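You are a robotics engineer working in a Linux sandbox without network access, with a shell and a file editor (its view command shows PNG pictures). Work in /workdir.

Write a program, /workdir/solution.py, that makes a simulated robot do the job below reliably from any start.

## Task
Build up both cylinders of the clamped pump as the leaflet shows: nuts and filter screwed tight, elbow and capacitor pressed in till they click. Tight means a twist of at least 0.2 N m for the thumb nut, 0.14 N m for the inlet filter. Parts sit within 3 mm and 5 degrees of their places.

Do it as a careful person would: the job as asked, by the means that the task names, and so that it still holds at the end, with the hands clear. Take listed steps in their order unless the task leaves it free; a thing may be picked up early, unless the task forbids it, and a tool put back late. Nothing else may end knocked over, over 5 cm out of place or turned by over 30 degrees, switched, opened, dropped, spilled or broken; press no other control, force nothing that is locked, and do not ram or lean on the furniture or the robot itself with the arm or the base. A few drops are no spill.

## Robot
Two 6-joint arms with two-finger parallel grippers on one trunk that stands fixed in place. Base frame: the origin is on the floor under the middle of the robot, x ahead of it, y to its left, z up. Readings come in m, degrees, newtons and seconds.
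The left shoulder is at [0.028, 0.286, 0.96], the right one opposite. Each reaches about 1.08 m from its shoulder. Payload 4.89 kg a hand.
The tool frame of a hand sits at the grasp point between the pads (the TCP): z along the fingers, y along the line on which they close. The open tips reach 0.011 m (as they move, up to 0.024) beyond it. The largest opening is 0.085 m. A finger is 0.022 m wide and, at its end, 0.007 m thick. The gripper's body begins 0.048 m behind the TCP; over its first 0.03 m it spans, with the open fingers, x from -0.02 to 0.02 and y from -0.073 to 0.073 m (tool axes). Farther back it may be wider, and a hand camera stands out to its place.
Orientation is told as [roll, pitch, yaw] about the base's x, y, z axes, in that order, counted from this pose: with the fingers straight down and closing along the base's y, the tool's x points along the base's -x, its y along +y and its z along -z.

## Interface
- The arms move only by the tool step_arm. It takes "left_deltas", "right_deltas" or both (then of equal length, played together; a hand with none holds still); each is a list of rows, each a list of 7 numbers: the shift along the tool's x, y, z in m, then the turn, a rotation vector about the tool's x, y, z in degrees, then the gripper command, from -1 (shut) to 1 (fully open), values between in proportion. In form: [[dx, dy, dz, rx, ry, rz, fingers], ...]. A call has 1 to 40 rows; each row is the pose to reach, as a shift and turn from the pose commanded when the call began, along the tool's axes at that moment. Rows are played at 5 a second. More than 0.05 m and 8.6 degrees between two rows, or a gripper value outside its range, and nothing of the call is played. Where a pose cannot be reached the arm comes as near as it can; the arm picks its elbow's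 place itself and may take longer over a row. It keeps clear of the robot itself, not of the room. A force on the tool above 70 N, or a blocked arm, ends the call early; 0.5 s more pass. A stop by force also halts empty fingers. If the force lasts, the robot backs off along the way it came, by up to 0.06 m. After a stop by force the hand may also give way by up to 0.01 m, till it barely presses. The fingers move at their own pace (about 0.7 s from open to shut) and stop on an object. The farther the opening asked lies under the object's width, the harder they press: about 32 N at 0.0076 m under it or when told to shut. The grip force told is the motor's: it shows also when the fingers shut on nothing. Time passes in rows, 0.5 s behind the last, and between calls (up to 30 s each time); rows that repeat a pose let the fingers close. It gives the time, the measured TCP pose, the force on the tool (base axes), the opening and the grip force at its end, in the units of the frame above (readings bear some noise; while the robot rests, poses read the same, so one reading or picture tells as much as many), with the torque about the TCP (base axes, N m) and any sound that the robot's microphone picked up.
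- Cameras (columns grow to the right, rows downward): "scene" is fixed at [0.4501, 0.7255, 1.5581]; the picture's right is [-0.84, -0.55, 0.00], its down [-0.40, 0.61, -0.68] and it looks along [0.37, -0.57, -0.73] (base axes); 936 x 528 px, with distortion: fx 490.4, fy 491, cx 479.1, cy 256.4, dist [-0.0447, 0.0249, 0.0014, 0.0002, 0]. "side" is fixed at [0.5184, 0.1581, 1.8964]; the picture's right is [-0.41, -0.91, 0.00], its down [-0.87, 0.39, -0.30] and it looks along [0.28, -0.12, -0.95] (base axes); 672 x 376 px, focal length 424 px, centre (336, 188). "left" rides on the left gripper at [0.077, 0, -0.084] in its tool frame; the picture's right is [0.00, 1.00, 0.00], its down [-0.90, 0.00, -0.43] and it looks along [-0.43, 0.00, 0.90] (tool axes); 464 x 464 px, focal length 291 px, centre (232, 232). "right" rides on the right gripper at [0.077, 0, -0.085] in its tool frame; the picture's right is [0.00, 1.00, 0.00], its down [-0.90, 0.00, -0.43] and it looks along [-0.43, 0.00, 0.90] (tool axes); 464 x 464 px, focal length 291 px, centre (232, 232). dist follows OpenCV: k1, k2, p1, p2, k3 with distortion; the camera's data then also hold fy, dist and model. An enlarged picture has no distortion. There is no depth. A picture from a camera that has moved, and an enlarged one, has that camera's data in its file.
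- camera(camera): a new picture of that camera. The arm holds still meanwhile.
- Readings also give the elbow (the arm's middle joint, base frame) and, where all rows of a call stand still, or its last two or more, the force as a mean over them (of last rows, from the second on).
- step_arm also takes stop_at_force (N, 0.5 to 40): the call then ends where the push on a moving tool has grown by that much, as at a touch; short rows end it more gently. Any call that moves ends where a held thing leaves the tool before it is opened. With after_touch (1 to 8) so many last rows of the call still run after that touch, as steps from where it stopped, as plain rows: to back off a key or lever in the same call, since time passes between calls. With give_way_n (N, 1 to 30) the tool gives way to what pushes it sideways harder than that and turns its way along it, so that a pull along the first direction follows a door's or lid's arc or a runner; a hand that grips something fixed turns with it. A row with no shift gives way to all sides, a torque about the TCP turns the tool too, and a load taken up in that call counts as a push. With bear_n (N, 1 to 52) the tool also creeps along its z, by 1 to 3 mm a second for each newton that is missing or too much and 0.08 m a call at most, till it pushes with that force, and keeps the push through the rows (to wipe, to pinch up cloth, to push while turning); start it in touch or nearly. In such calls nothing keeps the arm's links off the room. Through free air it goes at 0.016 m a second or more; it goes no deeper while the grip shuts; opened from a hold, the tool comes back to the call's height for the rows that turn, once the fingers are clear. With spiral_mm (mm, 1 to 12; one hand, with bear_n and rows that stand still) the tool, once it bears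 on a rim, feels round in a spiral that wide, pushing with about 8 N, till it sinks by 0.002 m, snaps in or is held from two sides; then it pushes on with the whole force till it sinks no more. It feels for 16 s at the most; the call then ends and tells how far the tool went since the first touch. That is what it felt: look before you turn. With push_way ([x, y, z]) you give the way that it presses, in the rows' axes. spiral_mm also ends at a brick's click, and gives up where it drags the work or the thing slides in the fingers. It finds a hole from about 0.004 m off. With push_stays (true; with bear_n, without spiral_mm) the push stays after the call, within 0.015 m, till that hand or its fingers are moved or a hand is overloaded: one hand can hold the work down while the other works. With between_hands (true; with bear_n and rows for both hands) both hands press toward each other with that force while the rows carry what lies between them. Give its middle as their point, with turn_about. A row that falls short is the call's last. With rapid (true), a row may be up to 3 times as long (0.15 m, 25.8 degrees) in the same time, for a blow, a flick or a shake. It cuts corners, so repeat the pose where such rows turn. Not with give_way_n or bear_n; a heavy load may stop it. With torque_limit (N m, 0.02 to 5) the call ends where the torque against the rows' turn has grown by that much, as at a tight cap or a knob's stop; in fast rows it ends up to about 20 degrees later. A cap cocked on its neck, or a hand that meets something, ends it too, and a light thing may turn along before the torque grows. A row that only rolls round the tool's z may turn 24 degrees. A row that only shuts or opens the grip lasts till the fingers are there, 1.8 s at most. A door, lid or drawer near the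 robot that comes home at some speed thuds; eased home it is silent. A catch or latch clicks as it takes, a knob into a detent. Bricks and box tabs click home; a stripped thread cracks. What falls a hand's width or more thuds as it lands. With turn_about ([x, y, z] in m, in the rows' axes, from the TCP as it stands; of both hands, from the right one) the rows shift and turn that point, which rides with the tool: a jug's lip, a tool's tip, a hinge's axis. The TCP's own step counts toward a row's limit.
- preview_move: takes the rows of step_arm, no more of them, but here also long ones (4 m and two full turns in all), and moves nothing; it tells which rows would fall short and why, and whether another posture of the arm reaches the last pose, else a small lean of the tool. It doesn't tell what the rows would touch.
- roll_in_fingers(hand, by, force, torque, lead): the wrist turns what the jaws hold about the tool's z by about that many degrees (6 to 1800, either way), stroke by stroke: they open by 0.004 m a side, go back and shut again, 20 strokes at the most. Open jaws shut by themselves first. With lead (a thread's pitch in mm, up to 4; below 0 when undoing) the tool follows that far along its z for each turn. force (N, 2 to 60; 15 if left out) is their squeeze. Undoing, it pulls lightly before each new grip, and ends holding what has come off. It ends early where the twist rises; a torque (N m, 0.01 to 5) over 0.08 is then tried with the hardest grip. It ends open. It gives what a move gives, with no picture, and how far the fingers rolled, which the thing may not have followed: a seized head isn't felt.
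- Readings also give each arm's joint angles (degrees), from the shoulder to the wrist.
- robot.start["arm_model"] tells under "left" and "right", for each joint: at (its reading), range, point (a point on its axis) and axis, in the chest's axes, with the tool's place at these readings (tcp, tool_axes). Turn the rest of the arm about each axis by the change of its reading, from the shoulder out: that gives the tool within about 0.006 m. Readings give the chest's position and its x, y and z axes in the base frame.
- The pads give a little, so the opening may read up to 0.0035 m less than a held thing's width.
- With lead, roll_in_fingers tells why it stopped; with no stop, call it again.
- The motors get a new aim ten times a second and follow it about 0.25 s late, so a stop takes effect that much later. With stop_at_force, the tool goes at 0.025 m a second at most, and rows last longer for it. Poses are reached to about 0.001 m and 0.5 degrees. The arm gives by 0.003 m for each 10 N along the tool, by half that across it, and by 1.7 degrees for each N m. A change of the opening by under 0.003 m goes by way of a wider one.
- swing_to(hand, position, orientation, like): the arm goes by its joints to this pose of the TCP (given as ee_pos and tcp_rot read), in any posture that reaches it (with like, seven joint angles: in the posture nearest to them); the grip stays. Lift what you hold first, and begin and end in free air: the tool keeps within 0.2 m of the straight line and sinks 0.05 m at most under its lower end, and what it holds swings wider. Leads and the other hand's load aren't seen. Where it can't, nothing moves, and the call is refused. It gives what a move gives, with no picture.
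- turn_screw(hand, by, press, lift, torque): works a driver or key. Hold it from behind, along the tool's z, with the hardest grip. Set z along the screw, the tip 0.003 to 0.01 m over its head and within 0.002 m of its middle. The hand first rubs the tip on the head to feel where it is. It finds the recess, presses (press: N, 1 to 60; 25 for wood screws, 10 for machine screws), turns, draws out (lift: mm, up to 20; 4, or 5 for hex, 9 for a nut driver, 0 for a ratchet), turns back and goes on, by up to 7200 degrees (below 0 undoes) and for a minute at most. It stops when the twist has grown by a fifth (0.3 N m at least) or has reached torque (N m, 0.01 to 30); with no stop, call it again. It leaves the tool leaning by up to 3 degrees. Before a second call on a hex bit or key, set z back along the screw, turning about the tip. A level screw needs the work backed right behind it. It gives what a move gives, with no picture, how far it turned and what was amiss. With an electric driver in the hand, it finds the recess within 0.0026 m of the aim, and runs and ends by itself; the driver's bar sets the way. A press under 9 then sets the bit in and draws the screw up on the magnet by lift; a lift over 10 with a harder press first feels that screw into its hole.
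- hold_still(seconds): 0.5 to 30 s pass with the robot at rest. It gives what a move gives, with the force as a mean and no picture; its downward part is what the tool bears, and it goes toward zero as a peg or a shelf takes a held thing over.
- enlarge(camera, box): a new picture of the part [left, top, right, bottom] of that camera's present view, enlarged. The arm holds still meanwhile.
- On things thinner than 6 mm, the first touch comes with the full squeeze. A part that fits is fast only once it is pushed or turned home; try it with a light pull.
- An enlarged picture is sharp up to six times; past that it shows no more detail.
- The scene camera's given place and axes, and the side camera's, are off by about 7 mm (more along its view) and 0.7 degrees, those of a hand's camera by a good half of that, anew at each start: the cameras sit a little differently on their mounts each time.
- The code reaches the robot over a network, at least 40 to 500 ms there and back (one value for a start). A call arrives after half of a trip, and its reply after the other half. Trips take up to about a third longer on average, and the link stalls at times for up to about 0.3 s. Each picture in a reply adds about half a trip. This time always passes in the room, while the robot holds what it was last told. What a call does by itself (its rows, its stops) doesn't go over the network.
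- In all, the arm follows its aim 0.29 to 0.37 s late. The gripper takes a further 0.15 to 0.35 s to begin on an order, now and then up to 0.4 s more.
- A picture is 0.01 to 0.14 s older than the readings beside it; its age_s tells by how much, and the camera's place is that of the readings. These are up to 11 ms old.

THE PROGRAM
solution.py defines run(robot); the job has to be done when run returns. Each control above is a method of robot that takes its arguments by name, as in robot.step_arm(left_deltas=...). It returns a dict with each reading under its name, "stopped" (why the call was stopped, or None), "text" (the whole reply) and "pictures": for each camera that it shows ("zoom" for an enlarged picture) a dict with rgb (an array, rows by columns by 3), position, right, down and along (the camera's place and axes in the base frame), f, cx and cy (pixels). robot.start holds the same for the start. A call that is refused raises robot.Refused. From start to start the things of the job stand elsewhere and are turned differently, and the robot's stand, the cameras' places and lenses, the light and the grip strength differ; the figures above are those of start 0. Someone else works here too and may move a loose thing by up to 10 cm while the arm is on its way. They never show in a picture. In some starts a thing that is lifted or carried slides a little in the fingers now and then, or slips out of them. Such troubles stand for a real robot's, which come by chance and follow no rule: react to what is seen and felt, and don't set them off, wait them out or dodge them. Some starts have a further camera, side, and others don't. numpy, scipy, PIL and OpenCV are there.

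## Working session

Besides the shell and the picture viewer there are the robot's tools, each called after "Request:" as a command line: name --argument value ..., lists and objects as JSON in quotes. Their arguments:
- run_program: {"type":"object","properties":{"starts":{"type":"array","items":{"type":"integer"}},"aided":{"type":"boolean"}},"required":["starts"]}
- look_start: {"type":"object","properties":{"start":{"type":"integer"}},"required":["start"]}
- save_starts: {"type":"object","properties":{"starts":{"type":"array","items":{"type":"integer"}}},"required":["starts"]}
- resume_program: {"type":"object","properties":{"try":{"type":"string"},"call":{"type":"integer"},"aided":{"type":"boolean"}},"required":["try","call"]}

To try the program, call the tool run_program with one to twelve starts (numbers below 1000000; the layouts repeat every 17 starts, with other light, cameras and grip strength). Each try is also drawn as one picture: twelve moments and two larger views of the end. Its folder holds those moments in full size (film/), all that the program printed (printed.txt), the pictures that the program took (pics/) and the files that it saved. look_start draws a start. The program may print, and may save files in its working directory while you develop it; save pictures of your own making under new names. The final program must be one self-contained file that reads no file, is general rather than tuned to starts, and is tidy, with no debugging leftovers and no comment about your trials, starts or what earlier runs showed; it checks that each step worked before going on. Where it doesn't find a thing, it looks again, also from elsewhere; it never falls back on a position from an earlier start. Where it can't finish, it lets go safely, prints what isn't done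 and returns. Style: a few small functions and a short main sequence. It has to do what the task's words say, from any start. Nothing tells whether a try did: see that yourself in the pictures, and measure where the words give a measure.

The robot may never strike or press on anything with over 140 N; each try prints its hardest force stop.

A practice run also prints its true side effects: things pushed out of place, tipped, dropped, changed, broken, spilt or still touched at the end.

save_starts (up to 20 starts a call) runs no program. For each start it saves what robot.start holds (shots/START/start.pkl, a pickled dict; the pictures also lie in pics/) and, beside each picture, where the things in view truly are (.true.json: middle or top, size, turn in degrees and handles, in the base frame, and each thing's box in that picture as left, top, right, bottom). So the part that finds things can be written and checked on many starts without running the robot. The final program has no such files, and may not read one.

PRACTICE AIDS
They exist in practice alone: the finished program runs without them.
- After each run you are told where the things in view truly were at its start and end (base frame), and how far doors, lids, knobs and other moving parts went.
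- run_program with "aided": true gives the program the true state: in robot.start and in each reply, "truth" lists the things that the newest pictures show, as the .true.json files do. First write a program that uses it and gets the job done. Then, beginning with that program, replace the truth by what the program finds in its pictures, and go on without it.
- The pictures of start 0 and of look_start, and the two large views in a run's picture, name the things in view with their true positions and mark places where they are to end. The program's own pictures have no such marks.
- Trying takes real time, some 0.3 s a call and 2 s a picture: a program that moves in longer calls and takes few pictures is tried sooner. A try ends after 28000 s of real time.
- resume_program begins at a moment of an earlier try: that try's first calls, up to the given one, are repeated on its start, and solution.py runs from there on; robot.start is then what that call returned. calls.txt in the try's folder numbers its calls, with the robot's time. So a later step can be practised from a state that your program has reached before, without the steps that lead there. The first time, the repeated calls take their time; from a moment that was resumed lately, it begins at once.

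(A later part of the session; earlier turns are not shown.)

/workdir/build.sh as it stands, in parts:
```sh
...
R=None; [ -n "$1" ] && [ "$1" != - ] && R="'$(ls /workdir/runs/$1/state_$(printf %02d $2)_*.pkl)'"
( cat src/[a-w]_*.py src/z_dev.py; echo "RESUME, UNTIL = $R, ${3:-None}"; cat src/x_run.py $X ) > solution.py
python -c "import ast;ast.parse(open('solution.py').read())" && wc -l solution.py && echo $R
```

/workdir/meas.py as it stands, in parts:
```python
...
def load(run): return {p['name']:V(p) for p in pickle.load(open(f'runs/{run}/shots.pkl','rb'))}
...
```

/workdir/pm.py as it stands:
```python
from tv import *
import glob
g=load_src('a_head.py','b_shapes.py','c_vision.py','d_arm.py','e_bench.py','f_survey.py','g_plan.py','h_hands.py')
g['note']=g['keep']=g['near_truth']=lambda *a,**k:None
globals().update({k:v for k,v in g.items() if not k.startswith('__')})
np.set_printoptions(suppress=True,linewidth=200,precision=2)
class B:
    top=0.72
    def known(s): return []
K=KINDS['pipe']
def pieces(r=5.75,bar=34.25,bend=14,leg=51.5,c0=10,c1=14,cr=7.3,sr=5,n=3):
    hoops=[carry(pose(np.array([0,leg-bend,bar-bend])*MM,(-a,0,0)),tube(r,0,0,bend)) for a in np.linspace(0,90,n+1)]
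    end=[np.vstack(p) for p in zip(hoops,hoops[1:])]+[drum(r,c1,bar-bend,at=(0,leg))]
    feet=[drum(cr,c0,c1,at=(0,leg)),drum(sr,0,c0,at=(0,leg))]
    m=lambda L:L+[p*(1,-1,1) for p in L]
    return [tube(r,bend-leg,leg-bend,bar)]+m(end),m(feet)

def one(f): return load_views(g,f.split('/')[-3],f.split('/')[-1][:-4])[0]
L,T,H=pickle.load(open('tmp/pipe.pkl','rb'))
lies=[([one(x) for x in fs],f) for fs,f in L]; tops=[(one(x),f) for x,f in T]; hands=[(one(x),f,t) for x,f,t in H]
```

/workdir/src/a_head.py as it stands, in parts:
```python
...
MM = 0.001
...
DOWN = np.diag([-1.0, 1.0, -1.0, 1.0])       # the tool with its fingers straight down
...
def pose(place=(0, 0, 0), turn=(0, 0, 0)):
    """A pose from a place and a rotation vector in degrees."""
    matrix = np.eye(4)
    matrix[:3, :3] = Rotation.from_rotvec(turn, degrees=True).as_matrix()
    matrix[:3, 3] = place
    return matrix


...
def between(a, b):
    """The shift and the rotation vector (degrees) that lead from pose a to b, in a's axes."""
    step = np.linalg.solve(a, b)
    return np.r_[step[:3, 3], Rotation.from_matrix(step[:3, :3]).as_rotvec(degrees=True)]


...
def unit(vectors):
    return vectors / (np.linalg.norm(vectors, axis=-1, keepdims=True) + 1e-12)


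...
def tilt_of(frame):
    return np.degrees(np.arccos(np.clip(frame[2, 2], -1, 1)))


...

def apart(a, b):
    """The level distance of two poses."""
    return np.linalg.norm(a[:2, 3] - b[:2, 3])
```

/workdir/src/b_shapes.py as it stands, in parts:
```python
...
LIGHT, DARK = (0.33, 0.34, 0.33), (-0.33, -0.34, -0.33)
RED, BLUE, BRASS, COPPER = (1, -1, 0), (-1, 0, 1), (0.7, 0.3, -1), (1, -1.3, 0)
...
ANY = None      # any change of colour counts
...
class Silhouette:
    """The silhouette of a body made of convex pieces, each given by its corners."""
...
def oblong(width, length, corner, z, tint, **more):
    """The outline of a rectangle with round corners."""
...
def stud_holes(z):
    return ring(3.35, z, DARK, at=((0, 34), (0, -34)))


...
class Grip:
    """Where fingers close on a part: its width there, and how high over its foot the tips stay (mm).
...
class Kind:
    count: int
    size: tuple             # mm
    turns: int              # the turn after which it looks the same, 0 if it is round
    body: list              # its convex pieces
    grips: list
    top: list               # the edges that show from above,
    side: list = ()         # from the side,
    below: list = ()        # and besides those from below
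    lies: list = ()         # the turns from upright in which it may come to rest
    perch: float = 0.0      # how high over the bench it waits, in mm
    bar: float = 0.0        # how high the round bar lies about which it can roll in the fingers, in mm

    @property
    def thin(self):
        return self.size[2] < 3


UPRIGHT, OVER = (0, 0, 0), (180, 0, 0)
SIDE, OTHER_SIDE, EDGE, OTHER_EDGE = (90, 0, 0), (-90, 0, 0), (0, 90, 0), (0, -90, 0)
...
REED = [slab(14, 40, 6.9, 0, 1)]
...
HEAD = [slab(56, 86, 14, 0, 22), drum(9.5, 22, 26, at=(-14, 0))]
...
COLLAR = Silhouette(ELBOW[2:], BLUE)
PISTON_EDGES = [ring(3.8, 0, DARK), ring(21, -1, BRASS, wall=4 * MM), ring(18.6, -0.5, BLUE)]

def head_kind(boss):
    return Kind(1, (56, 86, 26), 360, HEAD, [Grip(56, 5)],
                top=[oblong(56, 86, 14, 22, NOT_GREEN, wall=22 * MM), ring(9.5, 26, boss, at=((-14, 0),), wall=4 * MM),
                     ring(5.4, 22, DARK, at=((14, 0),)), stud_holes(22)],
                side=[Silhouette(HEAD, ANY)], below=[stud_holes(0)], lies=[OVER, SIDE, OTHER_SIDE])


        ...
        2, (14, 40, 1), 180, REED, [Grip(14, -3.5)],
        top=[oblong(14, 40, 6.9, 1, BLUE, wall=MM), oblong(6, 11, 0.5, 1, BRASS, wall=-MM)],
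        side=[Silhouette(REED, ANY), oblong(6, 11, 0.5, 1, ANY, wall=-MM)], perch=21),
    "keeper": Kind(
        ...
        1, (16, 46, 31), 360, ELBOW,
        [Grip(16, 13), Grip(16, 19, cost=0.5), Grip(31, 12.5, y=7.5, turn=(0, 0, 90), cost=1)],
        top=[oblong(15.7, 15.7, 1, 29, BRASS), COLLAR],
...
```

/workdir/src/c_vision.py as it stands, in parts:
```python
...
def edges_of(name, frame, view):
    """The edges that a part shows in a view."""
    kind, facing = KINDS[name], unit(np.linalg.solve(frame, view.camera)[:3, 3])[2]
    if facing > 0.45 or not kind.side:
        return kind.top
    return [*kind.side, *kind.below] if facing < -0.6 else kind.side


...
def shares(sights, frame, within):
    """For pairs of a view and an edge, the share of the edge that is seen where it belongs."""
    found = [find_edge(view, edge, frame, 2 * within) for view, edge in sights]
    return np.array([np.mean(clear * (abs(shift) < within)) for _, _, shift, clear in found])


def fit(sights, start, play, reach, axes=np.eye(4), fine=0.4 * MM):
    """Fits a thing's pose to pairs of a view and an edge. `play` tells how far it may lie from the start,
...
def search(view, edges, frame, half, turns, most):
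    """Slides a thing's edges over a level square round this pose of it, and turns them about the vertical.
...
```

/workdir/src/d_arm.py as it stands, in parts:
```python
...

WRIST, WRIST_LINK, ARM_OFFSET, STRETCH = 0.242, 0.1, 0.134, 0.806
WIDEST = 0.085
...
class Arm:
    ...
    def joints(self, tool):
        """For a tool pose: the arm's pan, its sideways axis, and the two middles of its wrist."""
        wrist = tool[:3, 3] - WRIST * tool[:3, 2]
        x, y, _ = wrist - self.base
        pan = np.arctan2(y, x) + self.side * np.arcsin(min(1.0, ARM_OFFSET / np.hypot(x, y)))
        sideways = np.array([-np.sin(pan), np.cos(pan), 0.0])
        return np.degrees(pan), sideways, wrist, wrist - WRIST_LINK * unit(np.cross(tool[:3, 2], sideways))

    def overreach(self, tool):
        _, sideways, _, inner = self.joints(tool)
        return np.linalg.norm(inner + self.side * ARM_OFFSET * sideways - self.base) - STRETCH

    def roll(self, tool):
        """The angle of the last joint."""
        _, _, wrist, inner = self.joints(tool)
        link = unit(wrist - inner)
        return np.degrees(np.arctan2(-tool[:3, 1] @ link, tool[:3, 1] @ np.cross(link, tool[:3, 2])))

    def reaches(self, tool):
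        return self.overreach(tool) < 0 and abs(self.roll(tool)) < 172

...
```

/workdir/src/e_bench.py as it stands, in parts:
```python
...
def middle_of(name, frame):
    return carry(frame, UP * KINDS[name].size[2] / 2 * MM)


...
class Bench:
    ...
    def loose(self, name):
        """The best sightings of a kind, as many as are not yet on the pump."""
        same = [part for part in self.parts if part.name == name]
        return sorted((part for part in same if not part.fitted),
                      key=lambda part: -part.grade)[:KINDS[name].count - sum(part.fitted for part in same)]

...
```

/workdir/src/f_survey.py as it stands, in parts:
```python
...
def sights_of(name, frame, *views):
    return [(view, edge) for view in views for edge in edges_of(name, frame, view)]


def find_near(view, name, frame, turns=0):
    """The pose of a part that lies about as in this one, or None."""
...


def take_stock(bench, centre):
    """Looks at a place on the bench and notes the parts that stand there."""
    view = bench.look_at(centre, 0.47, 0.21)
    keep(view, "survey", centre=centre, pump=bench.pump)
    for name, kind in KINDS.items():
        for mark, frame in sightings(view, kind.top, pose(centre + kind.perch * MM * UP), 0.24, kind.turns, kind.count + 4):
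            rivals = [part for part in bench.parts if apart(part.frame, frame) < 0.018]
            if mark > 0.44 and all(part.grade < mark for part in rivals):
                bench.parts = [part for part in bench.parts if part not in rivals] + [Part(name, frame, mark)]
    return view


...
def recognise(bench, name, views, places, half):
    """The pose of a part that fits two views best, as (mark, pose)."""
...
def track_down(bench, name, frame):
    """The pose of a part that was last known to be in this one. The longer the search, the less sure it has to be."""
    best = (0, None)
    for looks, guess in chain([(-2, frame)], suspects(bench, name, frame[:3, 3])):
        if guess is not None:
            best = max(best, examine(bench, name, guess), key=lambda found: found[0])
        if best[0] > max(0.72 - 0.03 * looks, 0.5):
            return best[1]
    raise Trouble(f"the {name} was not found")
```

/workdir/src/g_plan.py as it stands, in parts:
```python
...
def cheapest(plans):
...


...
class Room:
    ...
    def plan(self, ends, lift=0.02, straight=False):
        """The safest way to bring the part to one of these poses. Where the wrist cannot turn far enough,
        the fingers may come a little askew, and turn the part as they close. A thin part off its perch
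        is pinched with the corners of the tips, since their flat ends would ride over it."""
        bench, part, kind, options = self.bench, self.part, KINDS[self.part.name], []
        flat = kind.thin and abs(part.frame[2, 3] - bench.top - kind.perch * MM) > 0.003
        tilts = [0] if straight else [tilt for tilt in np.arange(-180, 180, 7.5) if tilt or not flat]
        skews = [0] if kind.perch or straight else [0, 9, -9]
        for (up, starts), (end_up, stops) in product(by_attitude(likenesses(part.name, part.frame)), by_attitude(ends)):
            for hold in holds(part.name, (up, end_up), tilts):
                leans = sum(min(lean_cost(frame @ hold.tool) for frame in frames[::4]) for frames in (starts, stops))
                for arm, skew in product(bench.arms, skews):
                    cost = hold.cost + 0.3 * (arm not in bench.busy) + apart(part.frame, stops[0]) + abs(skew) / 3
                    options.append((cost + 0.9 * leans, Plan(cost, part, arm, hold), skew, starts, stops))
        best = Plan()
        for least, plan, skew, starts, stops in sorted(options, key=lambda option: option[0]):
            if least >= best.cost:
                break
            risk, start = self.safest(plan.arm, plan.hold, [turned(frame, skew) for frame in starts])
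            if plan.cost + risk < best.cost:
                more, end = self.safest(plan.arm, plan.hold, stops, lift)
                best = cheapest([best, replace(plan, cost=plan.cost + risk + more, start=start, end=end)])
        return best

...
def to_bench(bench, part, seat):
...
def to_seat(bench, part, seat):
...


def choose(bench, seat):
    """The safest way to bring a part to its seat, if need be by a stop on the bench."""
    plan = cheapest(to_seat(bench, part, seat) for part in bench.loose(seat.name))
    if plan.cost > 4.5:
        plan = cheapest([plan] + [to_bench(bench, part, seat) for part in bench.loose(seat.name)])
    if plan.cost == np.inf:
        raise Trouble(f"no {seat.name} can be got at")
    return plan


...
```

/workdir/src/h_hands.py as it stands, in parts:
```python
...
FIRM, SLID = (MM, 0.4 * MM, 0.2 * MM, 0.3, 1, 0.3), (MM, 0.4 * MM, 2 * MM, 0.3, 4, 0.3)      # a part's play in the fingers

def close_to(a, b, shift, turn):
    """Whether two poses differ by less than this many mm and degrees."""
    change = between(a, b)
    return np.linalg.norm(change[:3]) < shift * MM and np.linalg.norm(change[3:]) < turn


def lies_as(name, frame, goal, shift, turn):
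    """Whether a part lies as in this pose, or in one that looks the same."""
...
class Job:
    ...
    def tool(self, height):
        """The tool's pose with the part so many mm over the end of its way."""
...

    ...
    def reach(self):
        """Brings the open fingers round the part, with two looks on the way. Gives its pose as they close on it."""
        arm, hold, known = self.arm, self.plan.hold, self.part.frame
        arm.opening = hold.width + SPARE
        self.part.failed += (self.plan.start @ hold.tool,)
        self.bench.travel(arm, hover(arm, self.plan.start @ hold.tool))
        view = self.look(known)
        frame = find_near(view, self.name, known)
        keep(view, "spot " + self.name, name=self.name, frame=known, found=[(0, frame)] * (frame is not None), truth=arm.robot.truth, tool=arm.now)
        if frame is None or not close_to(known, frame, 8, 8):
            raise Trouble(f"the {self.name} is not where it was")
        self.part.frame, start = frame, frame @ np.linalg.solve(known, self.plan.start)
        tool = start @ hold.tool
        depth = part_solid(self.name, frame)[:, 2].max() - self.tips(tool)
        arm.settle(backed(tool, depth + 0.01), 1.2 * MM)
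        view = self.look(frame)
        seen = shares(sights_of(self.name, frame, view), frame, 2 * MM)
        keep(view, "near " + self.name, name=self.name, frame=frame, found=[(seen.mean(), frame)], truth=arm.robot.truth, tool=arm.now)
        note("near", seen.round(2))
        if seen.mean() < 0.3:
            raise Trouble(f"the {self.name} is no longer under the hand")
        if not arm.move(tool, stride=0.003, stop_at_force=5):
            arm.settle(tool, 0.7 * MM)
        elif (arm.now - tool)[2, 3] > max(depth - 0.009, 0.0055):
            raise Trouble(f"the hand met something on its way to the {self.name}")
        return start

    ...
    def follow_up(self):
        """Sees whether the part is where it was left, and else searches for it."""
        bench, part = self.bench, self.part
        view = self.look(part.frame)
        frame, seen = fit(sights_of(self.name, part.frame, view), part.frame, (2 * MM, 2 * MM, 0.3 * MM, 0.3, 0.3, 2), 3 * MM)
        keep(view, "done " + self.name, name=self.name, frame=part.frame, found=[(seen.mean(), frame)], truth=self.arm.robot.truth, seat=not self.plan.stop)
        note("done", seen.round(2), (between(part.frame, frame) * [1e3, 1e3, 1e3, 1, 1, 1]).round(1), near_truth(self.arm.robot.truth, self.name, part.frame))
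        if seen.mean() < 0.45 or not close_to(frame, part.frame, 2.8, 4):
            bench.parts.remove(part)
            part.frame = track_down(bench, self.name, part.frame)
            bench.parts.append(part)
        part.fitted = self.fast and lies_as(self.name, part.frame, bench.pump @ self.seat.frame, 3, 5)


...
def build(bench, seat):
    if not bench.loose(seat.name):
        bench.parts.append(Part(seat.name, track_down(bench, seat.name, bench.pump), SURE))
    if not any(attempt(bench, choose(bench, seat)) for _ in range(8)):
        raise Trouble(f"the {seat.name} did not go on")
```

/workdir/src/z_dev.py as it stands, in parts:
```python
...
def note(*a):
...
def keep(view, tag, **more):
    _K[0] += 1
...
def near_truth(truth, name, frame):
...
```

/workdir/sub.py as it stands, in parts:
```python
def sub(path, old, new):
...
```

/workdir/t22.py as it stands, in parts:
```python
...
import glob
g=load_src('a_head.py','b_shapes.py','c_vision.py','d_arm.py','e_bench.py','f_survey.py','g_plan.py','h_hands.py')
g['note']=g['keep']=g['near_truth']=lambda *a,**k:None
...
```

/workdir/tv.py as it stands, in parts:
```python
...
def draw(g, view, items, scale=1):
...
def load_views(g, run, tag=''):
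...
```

View /workdir/tmp/v.png

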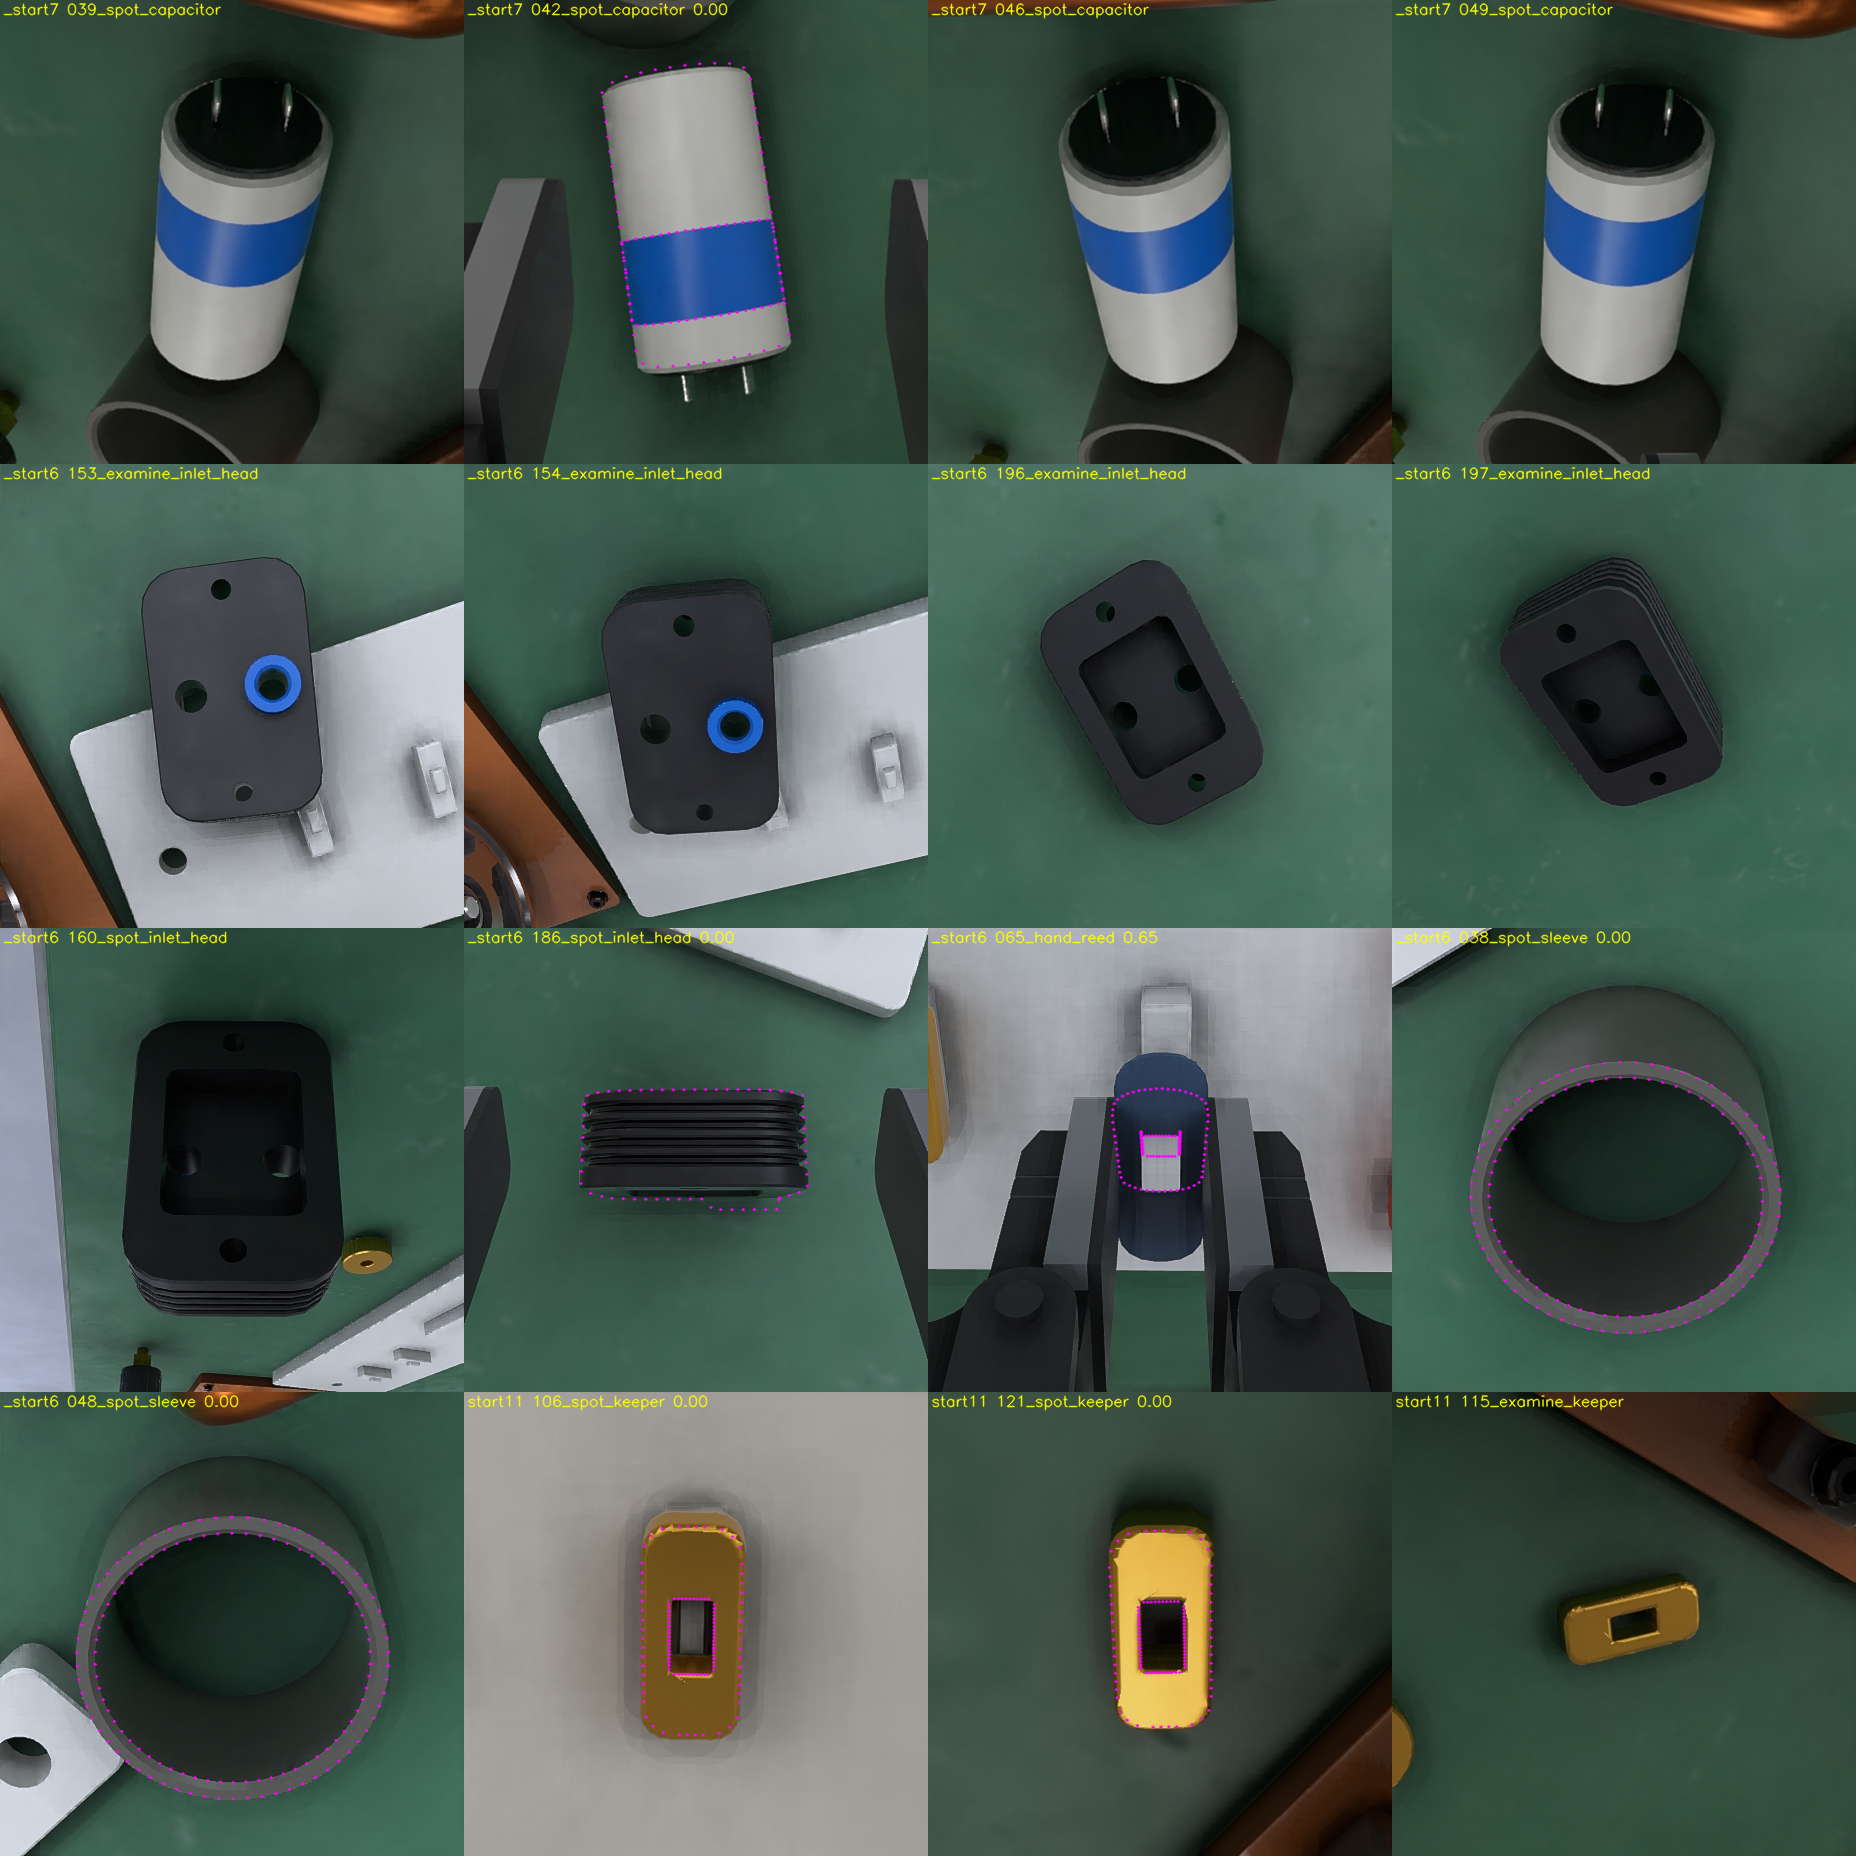

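```bash
cd /workdir && grep -B3 "not arrived \[-0.0779" runs/026_start6/log.txt | cut -c1-600; grep "^# find capacitor" runs/026_start7/log.txt | sed 's/np.float..//g' | cut -c1-100; cat > t36.py <<'EOF'
from pm import *
v=load_views(g,'026_start6','065_')[0]; i=v.info; tool=i['tool']; b=i['frame']
for dx in (0,1,-1):
  for dz in (0,1,-1):
    f,s=fit(sights_of('reed',b,v),tool@pose((dx*MM,0,dz*MM))@np.linalg.solve(tool,b),FIRM,3*MM,axes=tool); print(dx,dz,s,between(b,f)*[1e3,1e3,1e3,1,1,1])
print(unit(np.linalg.solve(b,v.camera)[:3,3]))
f,s=fit(sights_of('reed',b,v),b,FIRM,3*MM,axes=tool)
ims=[draw(g,v,[('',edges_of('reed',f,v),f)],2)]
for r,n in (('026_start6','078_'),('026_start6','079_')):
    v=load_views(g,r,n)[0]; f=v.info['found'][0][1]; ims.append(draw(g,v,[('',edges_of('reed',f,v),f)],2)); print(shares(sights_of('reed',f,v),f,0.5*MM))
cv2.imwrite('tmp/v.png',np.hstack([im[100:800,200:730] for im in ims])[...,::-1])
EOF
OMP_NUM_THREADS=1 python t36.py
```

```text
# PLAN inlet head left 5.6 seat lean 45 45 [0.197, 0.79, 0.763] tilt 90 0 1565.8
[746] step_arm {'left_deltas': '20 rows, last [0.0197, 0.0001, 0.018, 0.0578, -90.4129, 0.1753, 0.5059]'}
    clock: 1570.9 | ee_pos: [0.1957, 0.7642, 0.9718] | tcp_rot: [-0.1, -44.9, 90.1] | wrist_force: [-0.2, 0.2, 0.2] | torque: [-0.02, 0.01, 0.01] | finger_gap: 0.0642 | grasp_force: 0.2 | joint angles: [-89.4, -24.6, 0.0, 158.9, 179.1, 90.4, 0.4] | left hand out of reach, approached as far as the arm can: row 18 (row 18: the arm would meet the robot's body; short by 0.031 m and 0.0 degrees) | left joints allow a turn about the tool's z of: [170.0, -170.0]
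# not arrived [-0.0779, 0.0016, -0.0768, 0.0294, 0.0999, -0.0709]
# find capacitor ((0.98), [0.2, -0.8, 0.0], (-0.0))
# find capacitor
# find capacitor ((0.84), [0.1, 0.3, 0.1], (0.0))
# find capacitor
# find capacitor
# find capacitor ((0.88), [0.4, 0.6, 0.1], (0.0))
0 0 [0.61 0.2 ] [ 0.11  0.43  0.    0.12  0.   -0.02]
0 1 [0.58 0.2 ] [ 0.12  1.15 -0.97  0.25  0.   -0.03]
0 -1 [0.58 0.21] [ 0.05 -0.31  0.98 -0.1   0.   -0.01]
1 0 [0.61 0.2 ] [ 0.12  0.37  0.03  0.08  0.   -0.02]
1 1 [0.58 0.2 ] [ 0.13  1.09 -0.94  0.16 -0.   -0.03]
1 -1 [0.58 0.2 ] [ 0.06 -0.36  1.01 -0.15  0.   -0.01]
-1 0 [0.64 0.19] [ 0.11  0.49 -0.03  0.13  0.   -0.02]
-1 1 [0.6 0.2] [ 0.12  1.22 -1.    0.31 -0.   -0.03]
-1 -1 [0.57 0.13] [ 0.07  0.24  0.97  0.02  0.   -0.03]
[-0.01 -0.61  0.79]
[0.85 0.48]
[0.83 0.64]
```

View /workdir/tmp/v.png

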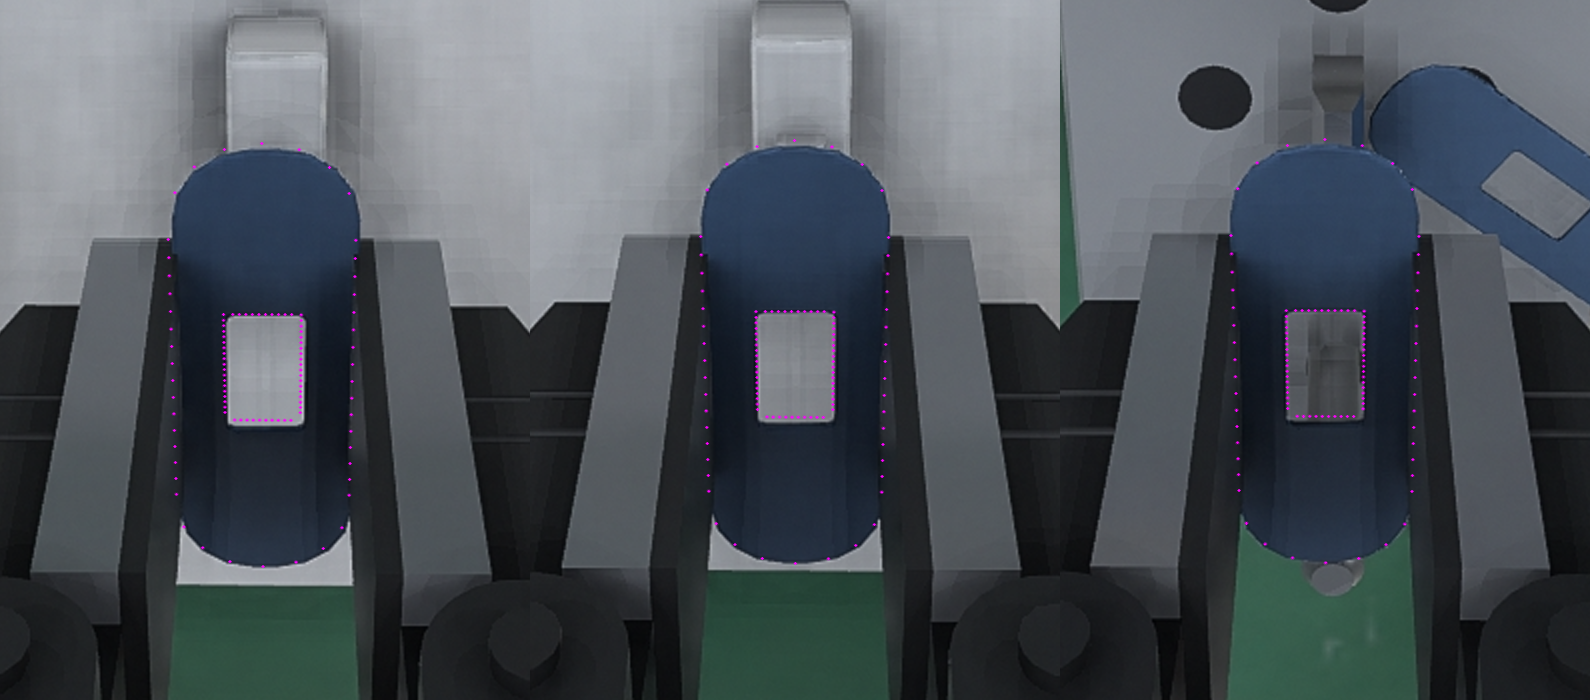

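```bash
cd /workdir && cat > t36.py <<'EOF'
from pm import *
class R: pass
r=R(); r.start=pickle.load(open('shots/6/start.pkl','rb'))
a=Arm(r,'left'); t=pose((0.1957,0.7642,0.9718)); t[:3,:3]=Rotation.from_euler('xyz',[-0.1,-44.9,90.1],degrees=True).as_matrix(); t=t@DOWN
print(a.base,a.overreach(t)+STRETCH,a.joints(t), a.overreach(pose((0.476,0.486,1.1))@DOWN)+STRETCH)
import re,glob
rows=[]
for f in glob.glob('runs/02[156]_*/log.txt'):
    for l in open(f):
        if 'out of reach' in l: rows.append(re.sub(r'[\d.]+','N',re.search(r'\(row \d+: (.*?);',l)[1]) if re.search(r'\(row \d+: (.*?);',l) else l[-150:])
import collections; print(collections.Counter(rows))
vs=[load_views(g,'026_start6','%03d_'%n)[0] for n in (196,197)]
m,f=recognise(B(),'inlet head',vs,[np.r_[middle_of('inlet head',vs[0].info['frame'])[:2],0.72]],0.085); print(m,tilt_of(f))
v=load_views(g,'026_start6','160_')[0]
for w,l,c in product((36,38,40),(46,48,50),(2,4)):
    print(w,l,c,[shares([(x,oblong(w,l,c,0,t)) for x in vs],f,0.6*MM) for t in (ANY,DARK)])
D={}
for fl in glob.glob('runs/02[156]_*/log.txt'):
    name=None; bad=False
    for l in open(fl):
        if l.startswith('# PLAN'): name=re.match(r'# PLAN (.*?) (left|right)',l)[1]; bad='STOP' in l
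        if 'TROUBLE' in l and 'once' not in l: bad=True
        if l.startswith('# done') and not bad: D.setdefault(name,[]).append(eval(re.search(r'\[.*?\]',l)[0]))
for k,x in D.items(): x=np.array(x); print(k,len(x),'min',x.min(0),'mean',x.mean(0),'lowest mean',x.mean(1).min())
EOF
OMP_NUM_THREADS=1 python t36.py
```

```text
[0.06 0.42 0.96] 0.15323840564463775 (np.float64(89.5139140747927), array([-1.  ,  0.01,  0.  ]), array([0.2 , 0.59, 1.14]), array([0.19, 0.52, 1.07])) 0.485393244144443
Counter({"the arm would meet the robot's body": 2})
0.8684041623274485 172.88169730402896
36 46 2 [array([0., 0.], dtype=float32), array([0., 0.])]
36 46 4 [array([0., 0.], dtype=float32), array([0., 0.])]
36 48 2 [array([0.43, 0.45], dtype=float32), array([0.43, 0.45])]
36 48 4 [array([0.48, 0.48], dtype=float32), array([0.48, 0.48])]
36 50 2 [array([0.07, 0.07], dtype=float32), array([0.07, 0.07])]
36 50 4 [array([0.11, 0.12], dtype=float32), array([0.11, 0.12])]
38 46 2 [array([0.55, 0.55], dtype=float32), array([0.55, 0.55])]
38 46 4 [array([0.59, 0.59], dtype=float32), array([0.59, 0.59])]
38 48 2 [array([1., 1.], dtype=float32), array([1., 1.])]
38 48 4 [array([1., 1.], dtype=float32), array([1., 1.])]
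38 50 2 [array([0.53, 0.53], dtype=float32), array([0.53, 0.53])]
38 50 4 [array([0.5 , 0.53], dtype=float32), array([0.5 , 0.53])]
40 46 2 [array([0.07, 0.07], dtype=float32), array([0.07, 0.07])]
40 46 4 [array([0.12, 0.12], dtype=float32), array([0.12, 0.12])]
40 48 2 [array([0.4 , 0.45], dtype=float32), array([0.4 , 0.45])]
40 48 4 [array([0.36, 0.42], dtype=float32), array([0.36, 0.42])]
40 50 2 [array([0., 0.], dtype=float32), array([0., 0.])]
40 50 4 [array([0., 0.], dtype=float32), array([0., 0.])]
capacitor 14 min [0.82 0.73] mean [0.98 0.94] lowest mean 0.7749999999999999
sleeve 27 min [0.37 0.74] mean [0.57 0.87] lowest mean 0.63
plate 25 min [0.78 0.69 1.  ] mean [0.91 0.75 1.  ] lowest mean 0.8300000000000001
reed 25 min [0.9  0.65] mean [0.99 0.8 ] lowest mean 0.825
keeper 24 min [0.67 0.98] mean [0.77 1.  ] lowest mean 0.835
gasket 24 min [0.83 0.7 ] mean [0.92 0.81] lowest mean 0.8049999999999999
inlet head 11 min [0.46 0.97 0.41 0.13] mean [0.59 1.   0.78 0.33] lowest mean 0.5875
outlet head 11 min [0.34 0.58 0.72 0.22] mean [0.63 0.73 0.95 0.38] lowest mean 0.6224999999999999
nut 28 min [0.94 1.  ] mean [1. 1.] lowest mean 0.97
elbow 4 min [0.87 0.71] mean [0.92 0.91] lowest mean 0.8200000000000001
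filter 6 min [1.  0.6] mean [1.   0.62] lowest mean 0.8
pipe 5 min [0.65] mean [0.71] lowest mean 0.65
```

```bash
cd /workdir && python - <<'EOF'
from sub import sub
sub('b_shapes.py','Grip(31, 12.5, y=7.5, turn','Grip(28, 12.5, y=6, turn')
sub('b_shapes.py','''oblong(6, 11, 0.5, 1, BRASS, wall=-MM)],
        side=[Silhouette(REED, ANY), oblong(6, 11, 0.5, 1, ANY, wall=-MM)], perch=21),''','''REED_SLOT], side=[Silhouette(REED, BLUE), REED_SLOT], perch=21),''')
sub('b_shapes.py','''PISTON_EDGES =''','''REED_SLOT = oblong(6, 11, 0.5, 1, ANY, wall=-MM)
PISTON_EDGES =''')
sub('b_shapes.py','''                side=[Silhouette(HEAD, ANY)], below=[stud_holes(0)], lies=[OVER, SIDE, OTHER_SIDE])''',
'''                side=[Silhouette(HEAD, ANY)], above=[Silhouette(HEAD[1:], boss)],
                below=[oblong(38, 48, 4, 0, DARK), stud_holes(0)], lies=[OVER, SIDE, OTHER_SIDE])''')
sub('b_shapes.py','''    side: list = ()         # from the side,
    below: list = ()        # and besides those from below
''','''    side: list = ()         # those that show from elsewhere,
    above: list = ()        # and besides them from a little above
    below: list = ()        # or from below
''')
sub('c_vision.py','''    return [*kind.side, *kind.below] if facing < -0.6 else kind.side''','''    return [*kind.side, *(kind.above if facing > 0.05 else kind.below if facing < -0.5 else ())]''')
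sub('d_arm.py','''        return self.overreach(tool) < 0 and abs(self.roll(tool)) < 172''','''        return self.overreach(tool) < 0 and abs(self.roll(tool)) < 172 and np.hypot(*(self.joints(tool)[3] - self.base)[:2]) > FOLDED''')
sub('d_arm.py','''WRIST, WRIST_LINK, ARM_OFFSET, STRETCH = 0.242, 0.1, 0.134, 0.806''','''WRIST, WRIST_LINK, ARM_OFFSET, STRETCH, FOLDED = 0.242, 0.1, 0.134, 0.806, 0.23''')
sub('f_survey.py','''def take_stock(''','''def still_there(view, name, frame):
    """The pose of a part that is seen just where it is thought to be, or None."""
    found, seen = fit(sights_of(name, frame, view), frame, (2 * MM, 2 * MM, 0.3 * MM, 0.3, 0.3, 2), 3 * MM)
    note("still", seen.round(2), (between(frame, found) * [1e3, 1e3, 1e3, 1, 1, 1]).round(1))
    return found if seen.mean() > 0.45 and seen[:2].min() > 0.2 and close_to(found, frame, 2.8, 4) else None


def take_stock(''')
sub('f_survey.py','max(0.72 - 0.03 * looks, 0.5)','max(0.72 - 0.03 * looks, 0.6)')
sub('h_hands.py','''def close_to(a, b, shift, turn):
    """Whether two poses differ by less than this many mm and degrees."""
    change = between(a, b)
    return np.linalg.norm(change[:3]) < shift * MM and np.linalg.norm(change[3:]) < turn


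''','')
sub('a_head.py','''def apart(a, b):''','''def close_to(a, b, shift, turn):
    """Whether two poses differ by less than this many mm and degrees."""
    change = between(a, b)
    return np.linalg.norm(change[:3]) < shift * MM and np.linalg.norm(change[3:]) < turn


def apart(a, b):''')
sub('h_hands.py','''        frame, seen = fit(sights_of(self.name, part.frame, view), part.frame, (2 * MM, 2 * MM, 0.3 * MM, 0.3, 0.3, 2), 3 * MM)
        keep(view, "done " + self.name, name=self.name, frame=part.frame, found=[(seen.mean(), frame)], truth=self.arm.robot.truth, seat=not self.plan.stop)
        note("done", seen.round(2), (between(part.frame, frame) * [1e3, 1e3, 1e3, 1, 1, 1]).round(1), near_truth(self.arm.robot.truth, self.name, part.frame))
        if seen.mean() < 0.45 or not close_to(frame, part.frame, 2.8, 4):
''','''        keep(view, "done " + self.name, name=self.name, frame=part.frame, found=[(0, part.frame)], truth=self.arm.robot.truth, seat=not self.plan.stop)
        note("done", near_truth(self.arm.robot.truth, self.name, part.frame))
        if still_there(view, self.name, part.frame) is None:
''')
sub('h_hands.py','''        frame = find_near(view, self.name, known)
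''','''        frame = find_near(view, self.name, known)
        if frame is None:
            frame = still_there(view, self.name, known)
''')
sub('h_hands.py','''        elif (arm.now - tool)[2, 3] > max(depth - 0.009, 0.0055):''','''        elif (arm.now - tool)[2, 3] > max((depth - 0.009) * (tilt_of(frame) < 45), 0.0055):''')
sub('g_plan.py','''    """The safest way to bring a part to its seat, if need be by a stop on the bench."""
    plan = cheapest(to_seat(bench, part, seat) for part in bench.loose(seat.name))
    if plan.cost > 4.5:
        plan = cheapest([plan] + [to_bench(bench, part, seat) for part in bench.loose(seat.name)])
''','''    """The safest way to bring a part to its seat, if need be by a stop on the bench. One that lies by the seat goes first."""
    parts = bench.loose(seat.name)
    parts = [part for part in parts if close_to(pose(part.frame[:3, 3]), pose((bench.pump @ seat.frame)[:3, 3]), 60, 1)] or parts
    plan = cheapest(to_seat(bench, part, seat) for part in parts)
    if plan.cost > 4.5:
        plan = cheapest([plan] + [to_bench(bench, part, seat) for part in parts])
''')
sub('g_plan.py','''flat = kind.thin and abs(part.frame[2, 3] - bench.top - kind.perch * MM) > 0.003''','''flat = kind.thin and (abs(part.frame[2, 3] - bench.top - kind.perch * MM) > 0.002 or tilt_of(part.frame) > 3)''')
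sub('x_run.py','for _ in range(8)):','for _ in range(12)):')
EOF
grep -n "flat\b" src/g_plan.py; cat t10.py; OMP_NUM_THREADS=1 python t22.py 026_start6 026_start7 026_start11 025_start1 025_start2 2>&1 | cut -c1-150
```

```text
113:        is pinched with the corners of the tips, since their flat ends would ride over it."""
115:        flat = kind.thin and (abs(part.frame[2, 3] - bench.top - kind.perch * MM) > 0.002 or tilt_of(part.frame) > 3)
116:        tilts = [0] if straight else [tilt for tilt in np.arange(-180, 180, 7.5) if tilt or not flat]
from t9 import *
def seq(s):
    b=make(s); out=[]; t=time.time()
    def do(pl,tag=''):
        room=Room(b,pl.part); b.busy=[pl.arm]
        lean=180-tilt_of(pl.start@pl.hold.tool)
        pl.arm.aim=pl.start@pl.hold.tool; pl.arm.gap=pl.hold.width
        t1=time.time(); way=room.route(pl.arm,np.linalg.inv(pl.hold.tool),pl.end@pl.hold.tool,0.015); t1=time.time()-t1
        up=(way[0]-pl.arm.aim)[:3,3]*1e3; dn=(way[-1]-pl.end@pl.hold.tool)[:3,3]*1e3
        odd=False
        if pl.cost>2.5 or lean>25 or pl.stop or odd: out.append('%s%s%s %s c%.1f t%d w%d%s'%(tag,pl.part.name,'*' if pl.stop else '',pl.arm.name[0],pl.cost,round(lean),pl.hold.width*1e3,' up%s dn%s'%(up.round(),dn.round()) if odd else ''))
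        pl.part.frame=pl.end; pl.part.fitted=not pl.stop
    for part,seat in walled_in(b): do(to_bench(b,part,seat),'EARLY ')
    for seat in LEAFLET:
        for _ in range(3):
            try: pl=choose(b,seat)
            except Trouble as e: out.append('!!'+str(e)); break
            do(pl)
            if not pl.stop: break
    return s,out,time.time()-t
if __name__=='__main__':
    from multiprocessing import Pool
    with Pool(2) as p:
        for s,o,t in p.imap(seq,[int(a) for a in sys.argv[1:]] or range(17)): print(s,'%ds'%t,'; '.join(o),flush=True)
capacitor   n11 share 0.68 min 0.60 move [-0.4  0.1 -0. ] [0.4 0.1 0.1] err
       026_start7 023 0.64 [-1.2 -0.2 -0.1] [-0.1 -0.5  0. ] err None 3.0s
       026_start7 054 0.70 [ 1.  -0.1  2.2] [ 0.  -2.9 -0.1] err None 3.7s
sleeve      n23 share 0.83 min 0.71 move [-0.   0.1  0.1] [0.3 0.2 0. ] err [-0.1  0.1  0.1] [0.5 0.3 0.4]
plate       n21 share 0.92 min 0.86 move [0.1 0.1 0. ] [0.3 0.2 0. ] err [0.2 0.2 0.3] [0.5 0.5 0.4]
reed        n21 share 0.81 min 0.60 move [-0.1  0.1 -0. ] [0.3 0.2 0. ] err [-0.2  0.2  0.3] [0.5 0.3 0.4]
keeper      n23 share 0.87 min 0.77 move [-0.1  0.1  0. ] [0.3 0.2 0. ] err [-0.5  0.1 -0.1] [0.5 0.4 0.3]
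gasket      n21 share 0.84 min 0.72 move [-0.2  0.1 -0. ] [0.4 0.3 0. ] err [-0.4  0.1  0.6] [0.6 0.5 0.8]
       026_start6 105 0.89 [ 0.5  0.2 -0.9] [0.  5.9 0.1] err [ 0.2 -0.2 -0.4] 2.9s
       026_start6 132 0.61 [-0.1 -0.4 -1.1] [ 0.1  0.2 -0. ] err [-0.1 -0.2  0.6] 3.7s
       026_start11 144 0.97 [0.9 0.4 3.4] [ 0.  -0.3 -0. ] err [-0.9  0.   1.3] 3.1s
inlet head  n11 share 0.81 min 0.58 move [0.1 0.1 0. ] [0.2 0.2 0.1] err [-0.7  0.1  1.1] [0.9 0.3 0.6]
       026_start6 158 0.45 [-0.2 -0.   0.1] [-0.   0.1  0.1] err [-3.2  0.   3.1] 4.4s
       026_start6 167 0.43 [-0.3  0.2 -0. ] [0.  0.2 0. ] err [-0.6  0.5  0.6] 4.3s
       026_start6 183 0.50 [0.1 0.2 0.1] [-0.   0.2  0. ] err [-3.8  0.4  2.4] 3.8s
       026_start6 184 0.46 [-0.2  0.   0. ] [-0.   0.2  0. ] err [-3.5  0.8  2.1] 3.6s
       026_start6 188 0.52 [ 2.3 -0.  -1.5] [ 0.  11.8  0. ] err [-3.1  0.3 -2.1] 3.4s
       026_start6 189 0.71 [5.1 0.  3.1] [ 0.  11.9  0. ] err [-0.1  0.2  2.2] 3.2s
       026_start6 191 0.74 [7.  0.1 0.9] [ 0.   9.2 -0. ] err [ 3.1  0.6 -0.2] 3.3s
       026_start6 192 0.69 [6.9 0.1 0.9] [ 0.   9.1 -0. ] err [ 2.7  0.6 -0.3] 3.7s
       025_start1 085 0.92 [-0.7  0.1 11.7] [0.  0.9 0. ] err [-1.2  0.6  0.3] 4.5s
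outlet head n9 share 0.74 min 0.60 move [0.1 0.1 0.1] [0.3 0.2 0. ] err [-0.3  0.4  0.3] [0.5 0.4 0.3]
nut         n41 share 0.82 min 0.58 move [-0.   0.1 -0. ] [0.2 0.1 0. ] err [0.1 0.1 0.2] [0.5 0.4 0.4]
       026_start11 194 0.84 [-1.3 -0.2 -0. ] [ 0.  -0.4 -0. ] err [-1.4 -0.2  1.4] 2.5s
       025_start2 117 0.84 [-0.8  0.4  3.2] [ 0.1  2.2 -0. ] err None 2.3s
       025_start2 122 0.88 [-0.5  0.4 -1.8] [ 0.  -2.3  0. ] err None 2.9s
elbow       n6 share 0.69 min 0.56 move [-0.5  0.1 -0. ] [0.3 0.2 0. ] err
filter      n13 share 0.79 min 0.56 move [-0.1  0.   0. ] [0.3 0.2 0. ] err
pipe        n13 share 0.65 min 0.31 move [ 0.  -0.4  0.3] [0.5 1.1 0.9] err [ 0.9  0.3 -0.3] [2.4 0.4 1. ]
       026_start7 227 0.65 [-0.6  0.2 -0.1] [ 0.1  0.8 -0.1] err [-1.   0.9  0.4] 0.6s
       026_start7 237 0.65 [1.1 0.2 0. ] [-0.1 -0.1 -0.2] err [ 0.8  0.3 -1.1] 1.1s
       026_start7 238 0.66 [ 0.  -0.1 -0. ] [-0.   0.2  0.1] err [ 1.4 -0.2 -2. ] 0.7s
       026_start11 321 0.76 [-0.1 -1.   0.3] [ 2.  -0.1 -0.4] err [-0.3  0.1  0.3] 0.7s
       026_start11 331 0.36 [1.  0.1 2.3] [ 4.  -0.6 -0.4] err [ 6.3  0.2 -0.4] 6.7s
       026_start11 332 0.31 [-0.2 -0.2  0. ] [0.  0.1 0.3] err [5.8 0.9 2.1] 4.9s
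       026_start11 337 0.70 [-0.1  0.1  0. ] [-0.   0.9 -0. ] err [ 0.8  0.3 -1.6] 0.8s
       026_start11 338 0.69 [-0.2 -0.2  2.3] [ 4.  -0.2 -0.1] err [ 0.3  0.5 -0.7] 0.4s
       026_start11 339 0.66 [ 0. -0. -0.] [0. 0. 0.] err [ 1.  -0.3 -1.6] 0.6s
       025_start1 125 0.73 [-0.8 -2.2 -0.5] [ 4.   1.1 -0.5] err [-1.9  0.7  0.5] 0.9s
       025_start1 126 0.71 [-0.2 -3.3 -0.7] [ 6.   1.  -0.8] err [-1.4  0.2  0.2] 0.4s
       025_start2 137 0.81 [ 0.3  0.6 -0.1] [ 0.1 -0.2  0.1] err [ 0.4  0.5 -0.1] 0.9s
       025_start2 138 0.84 [-0.2  0.2  0.1] [-0.1 -0.2  0. ] err [-0.5  0.  -0.1] 0.8sTraceback (most recent call last):
  File "<stdin>", line 68, in <module>
  File "/workdir/sub.py", line 3, in sub
    s=open(path).read(); assert s.count(old)==1,(path,s.count(old),old); open(path,'w').write(s.replace(old,new))
                                ^^^^^^^^^^^^^^^
AssertionError: ('/workdir/src/x_run.py', 0, 'for _ in range(8)):')
```

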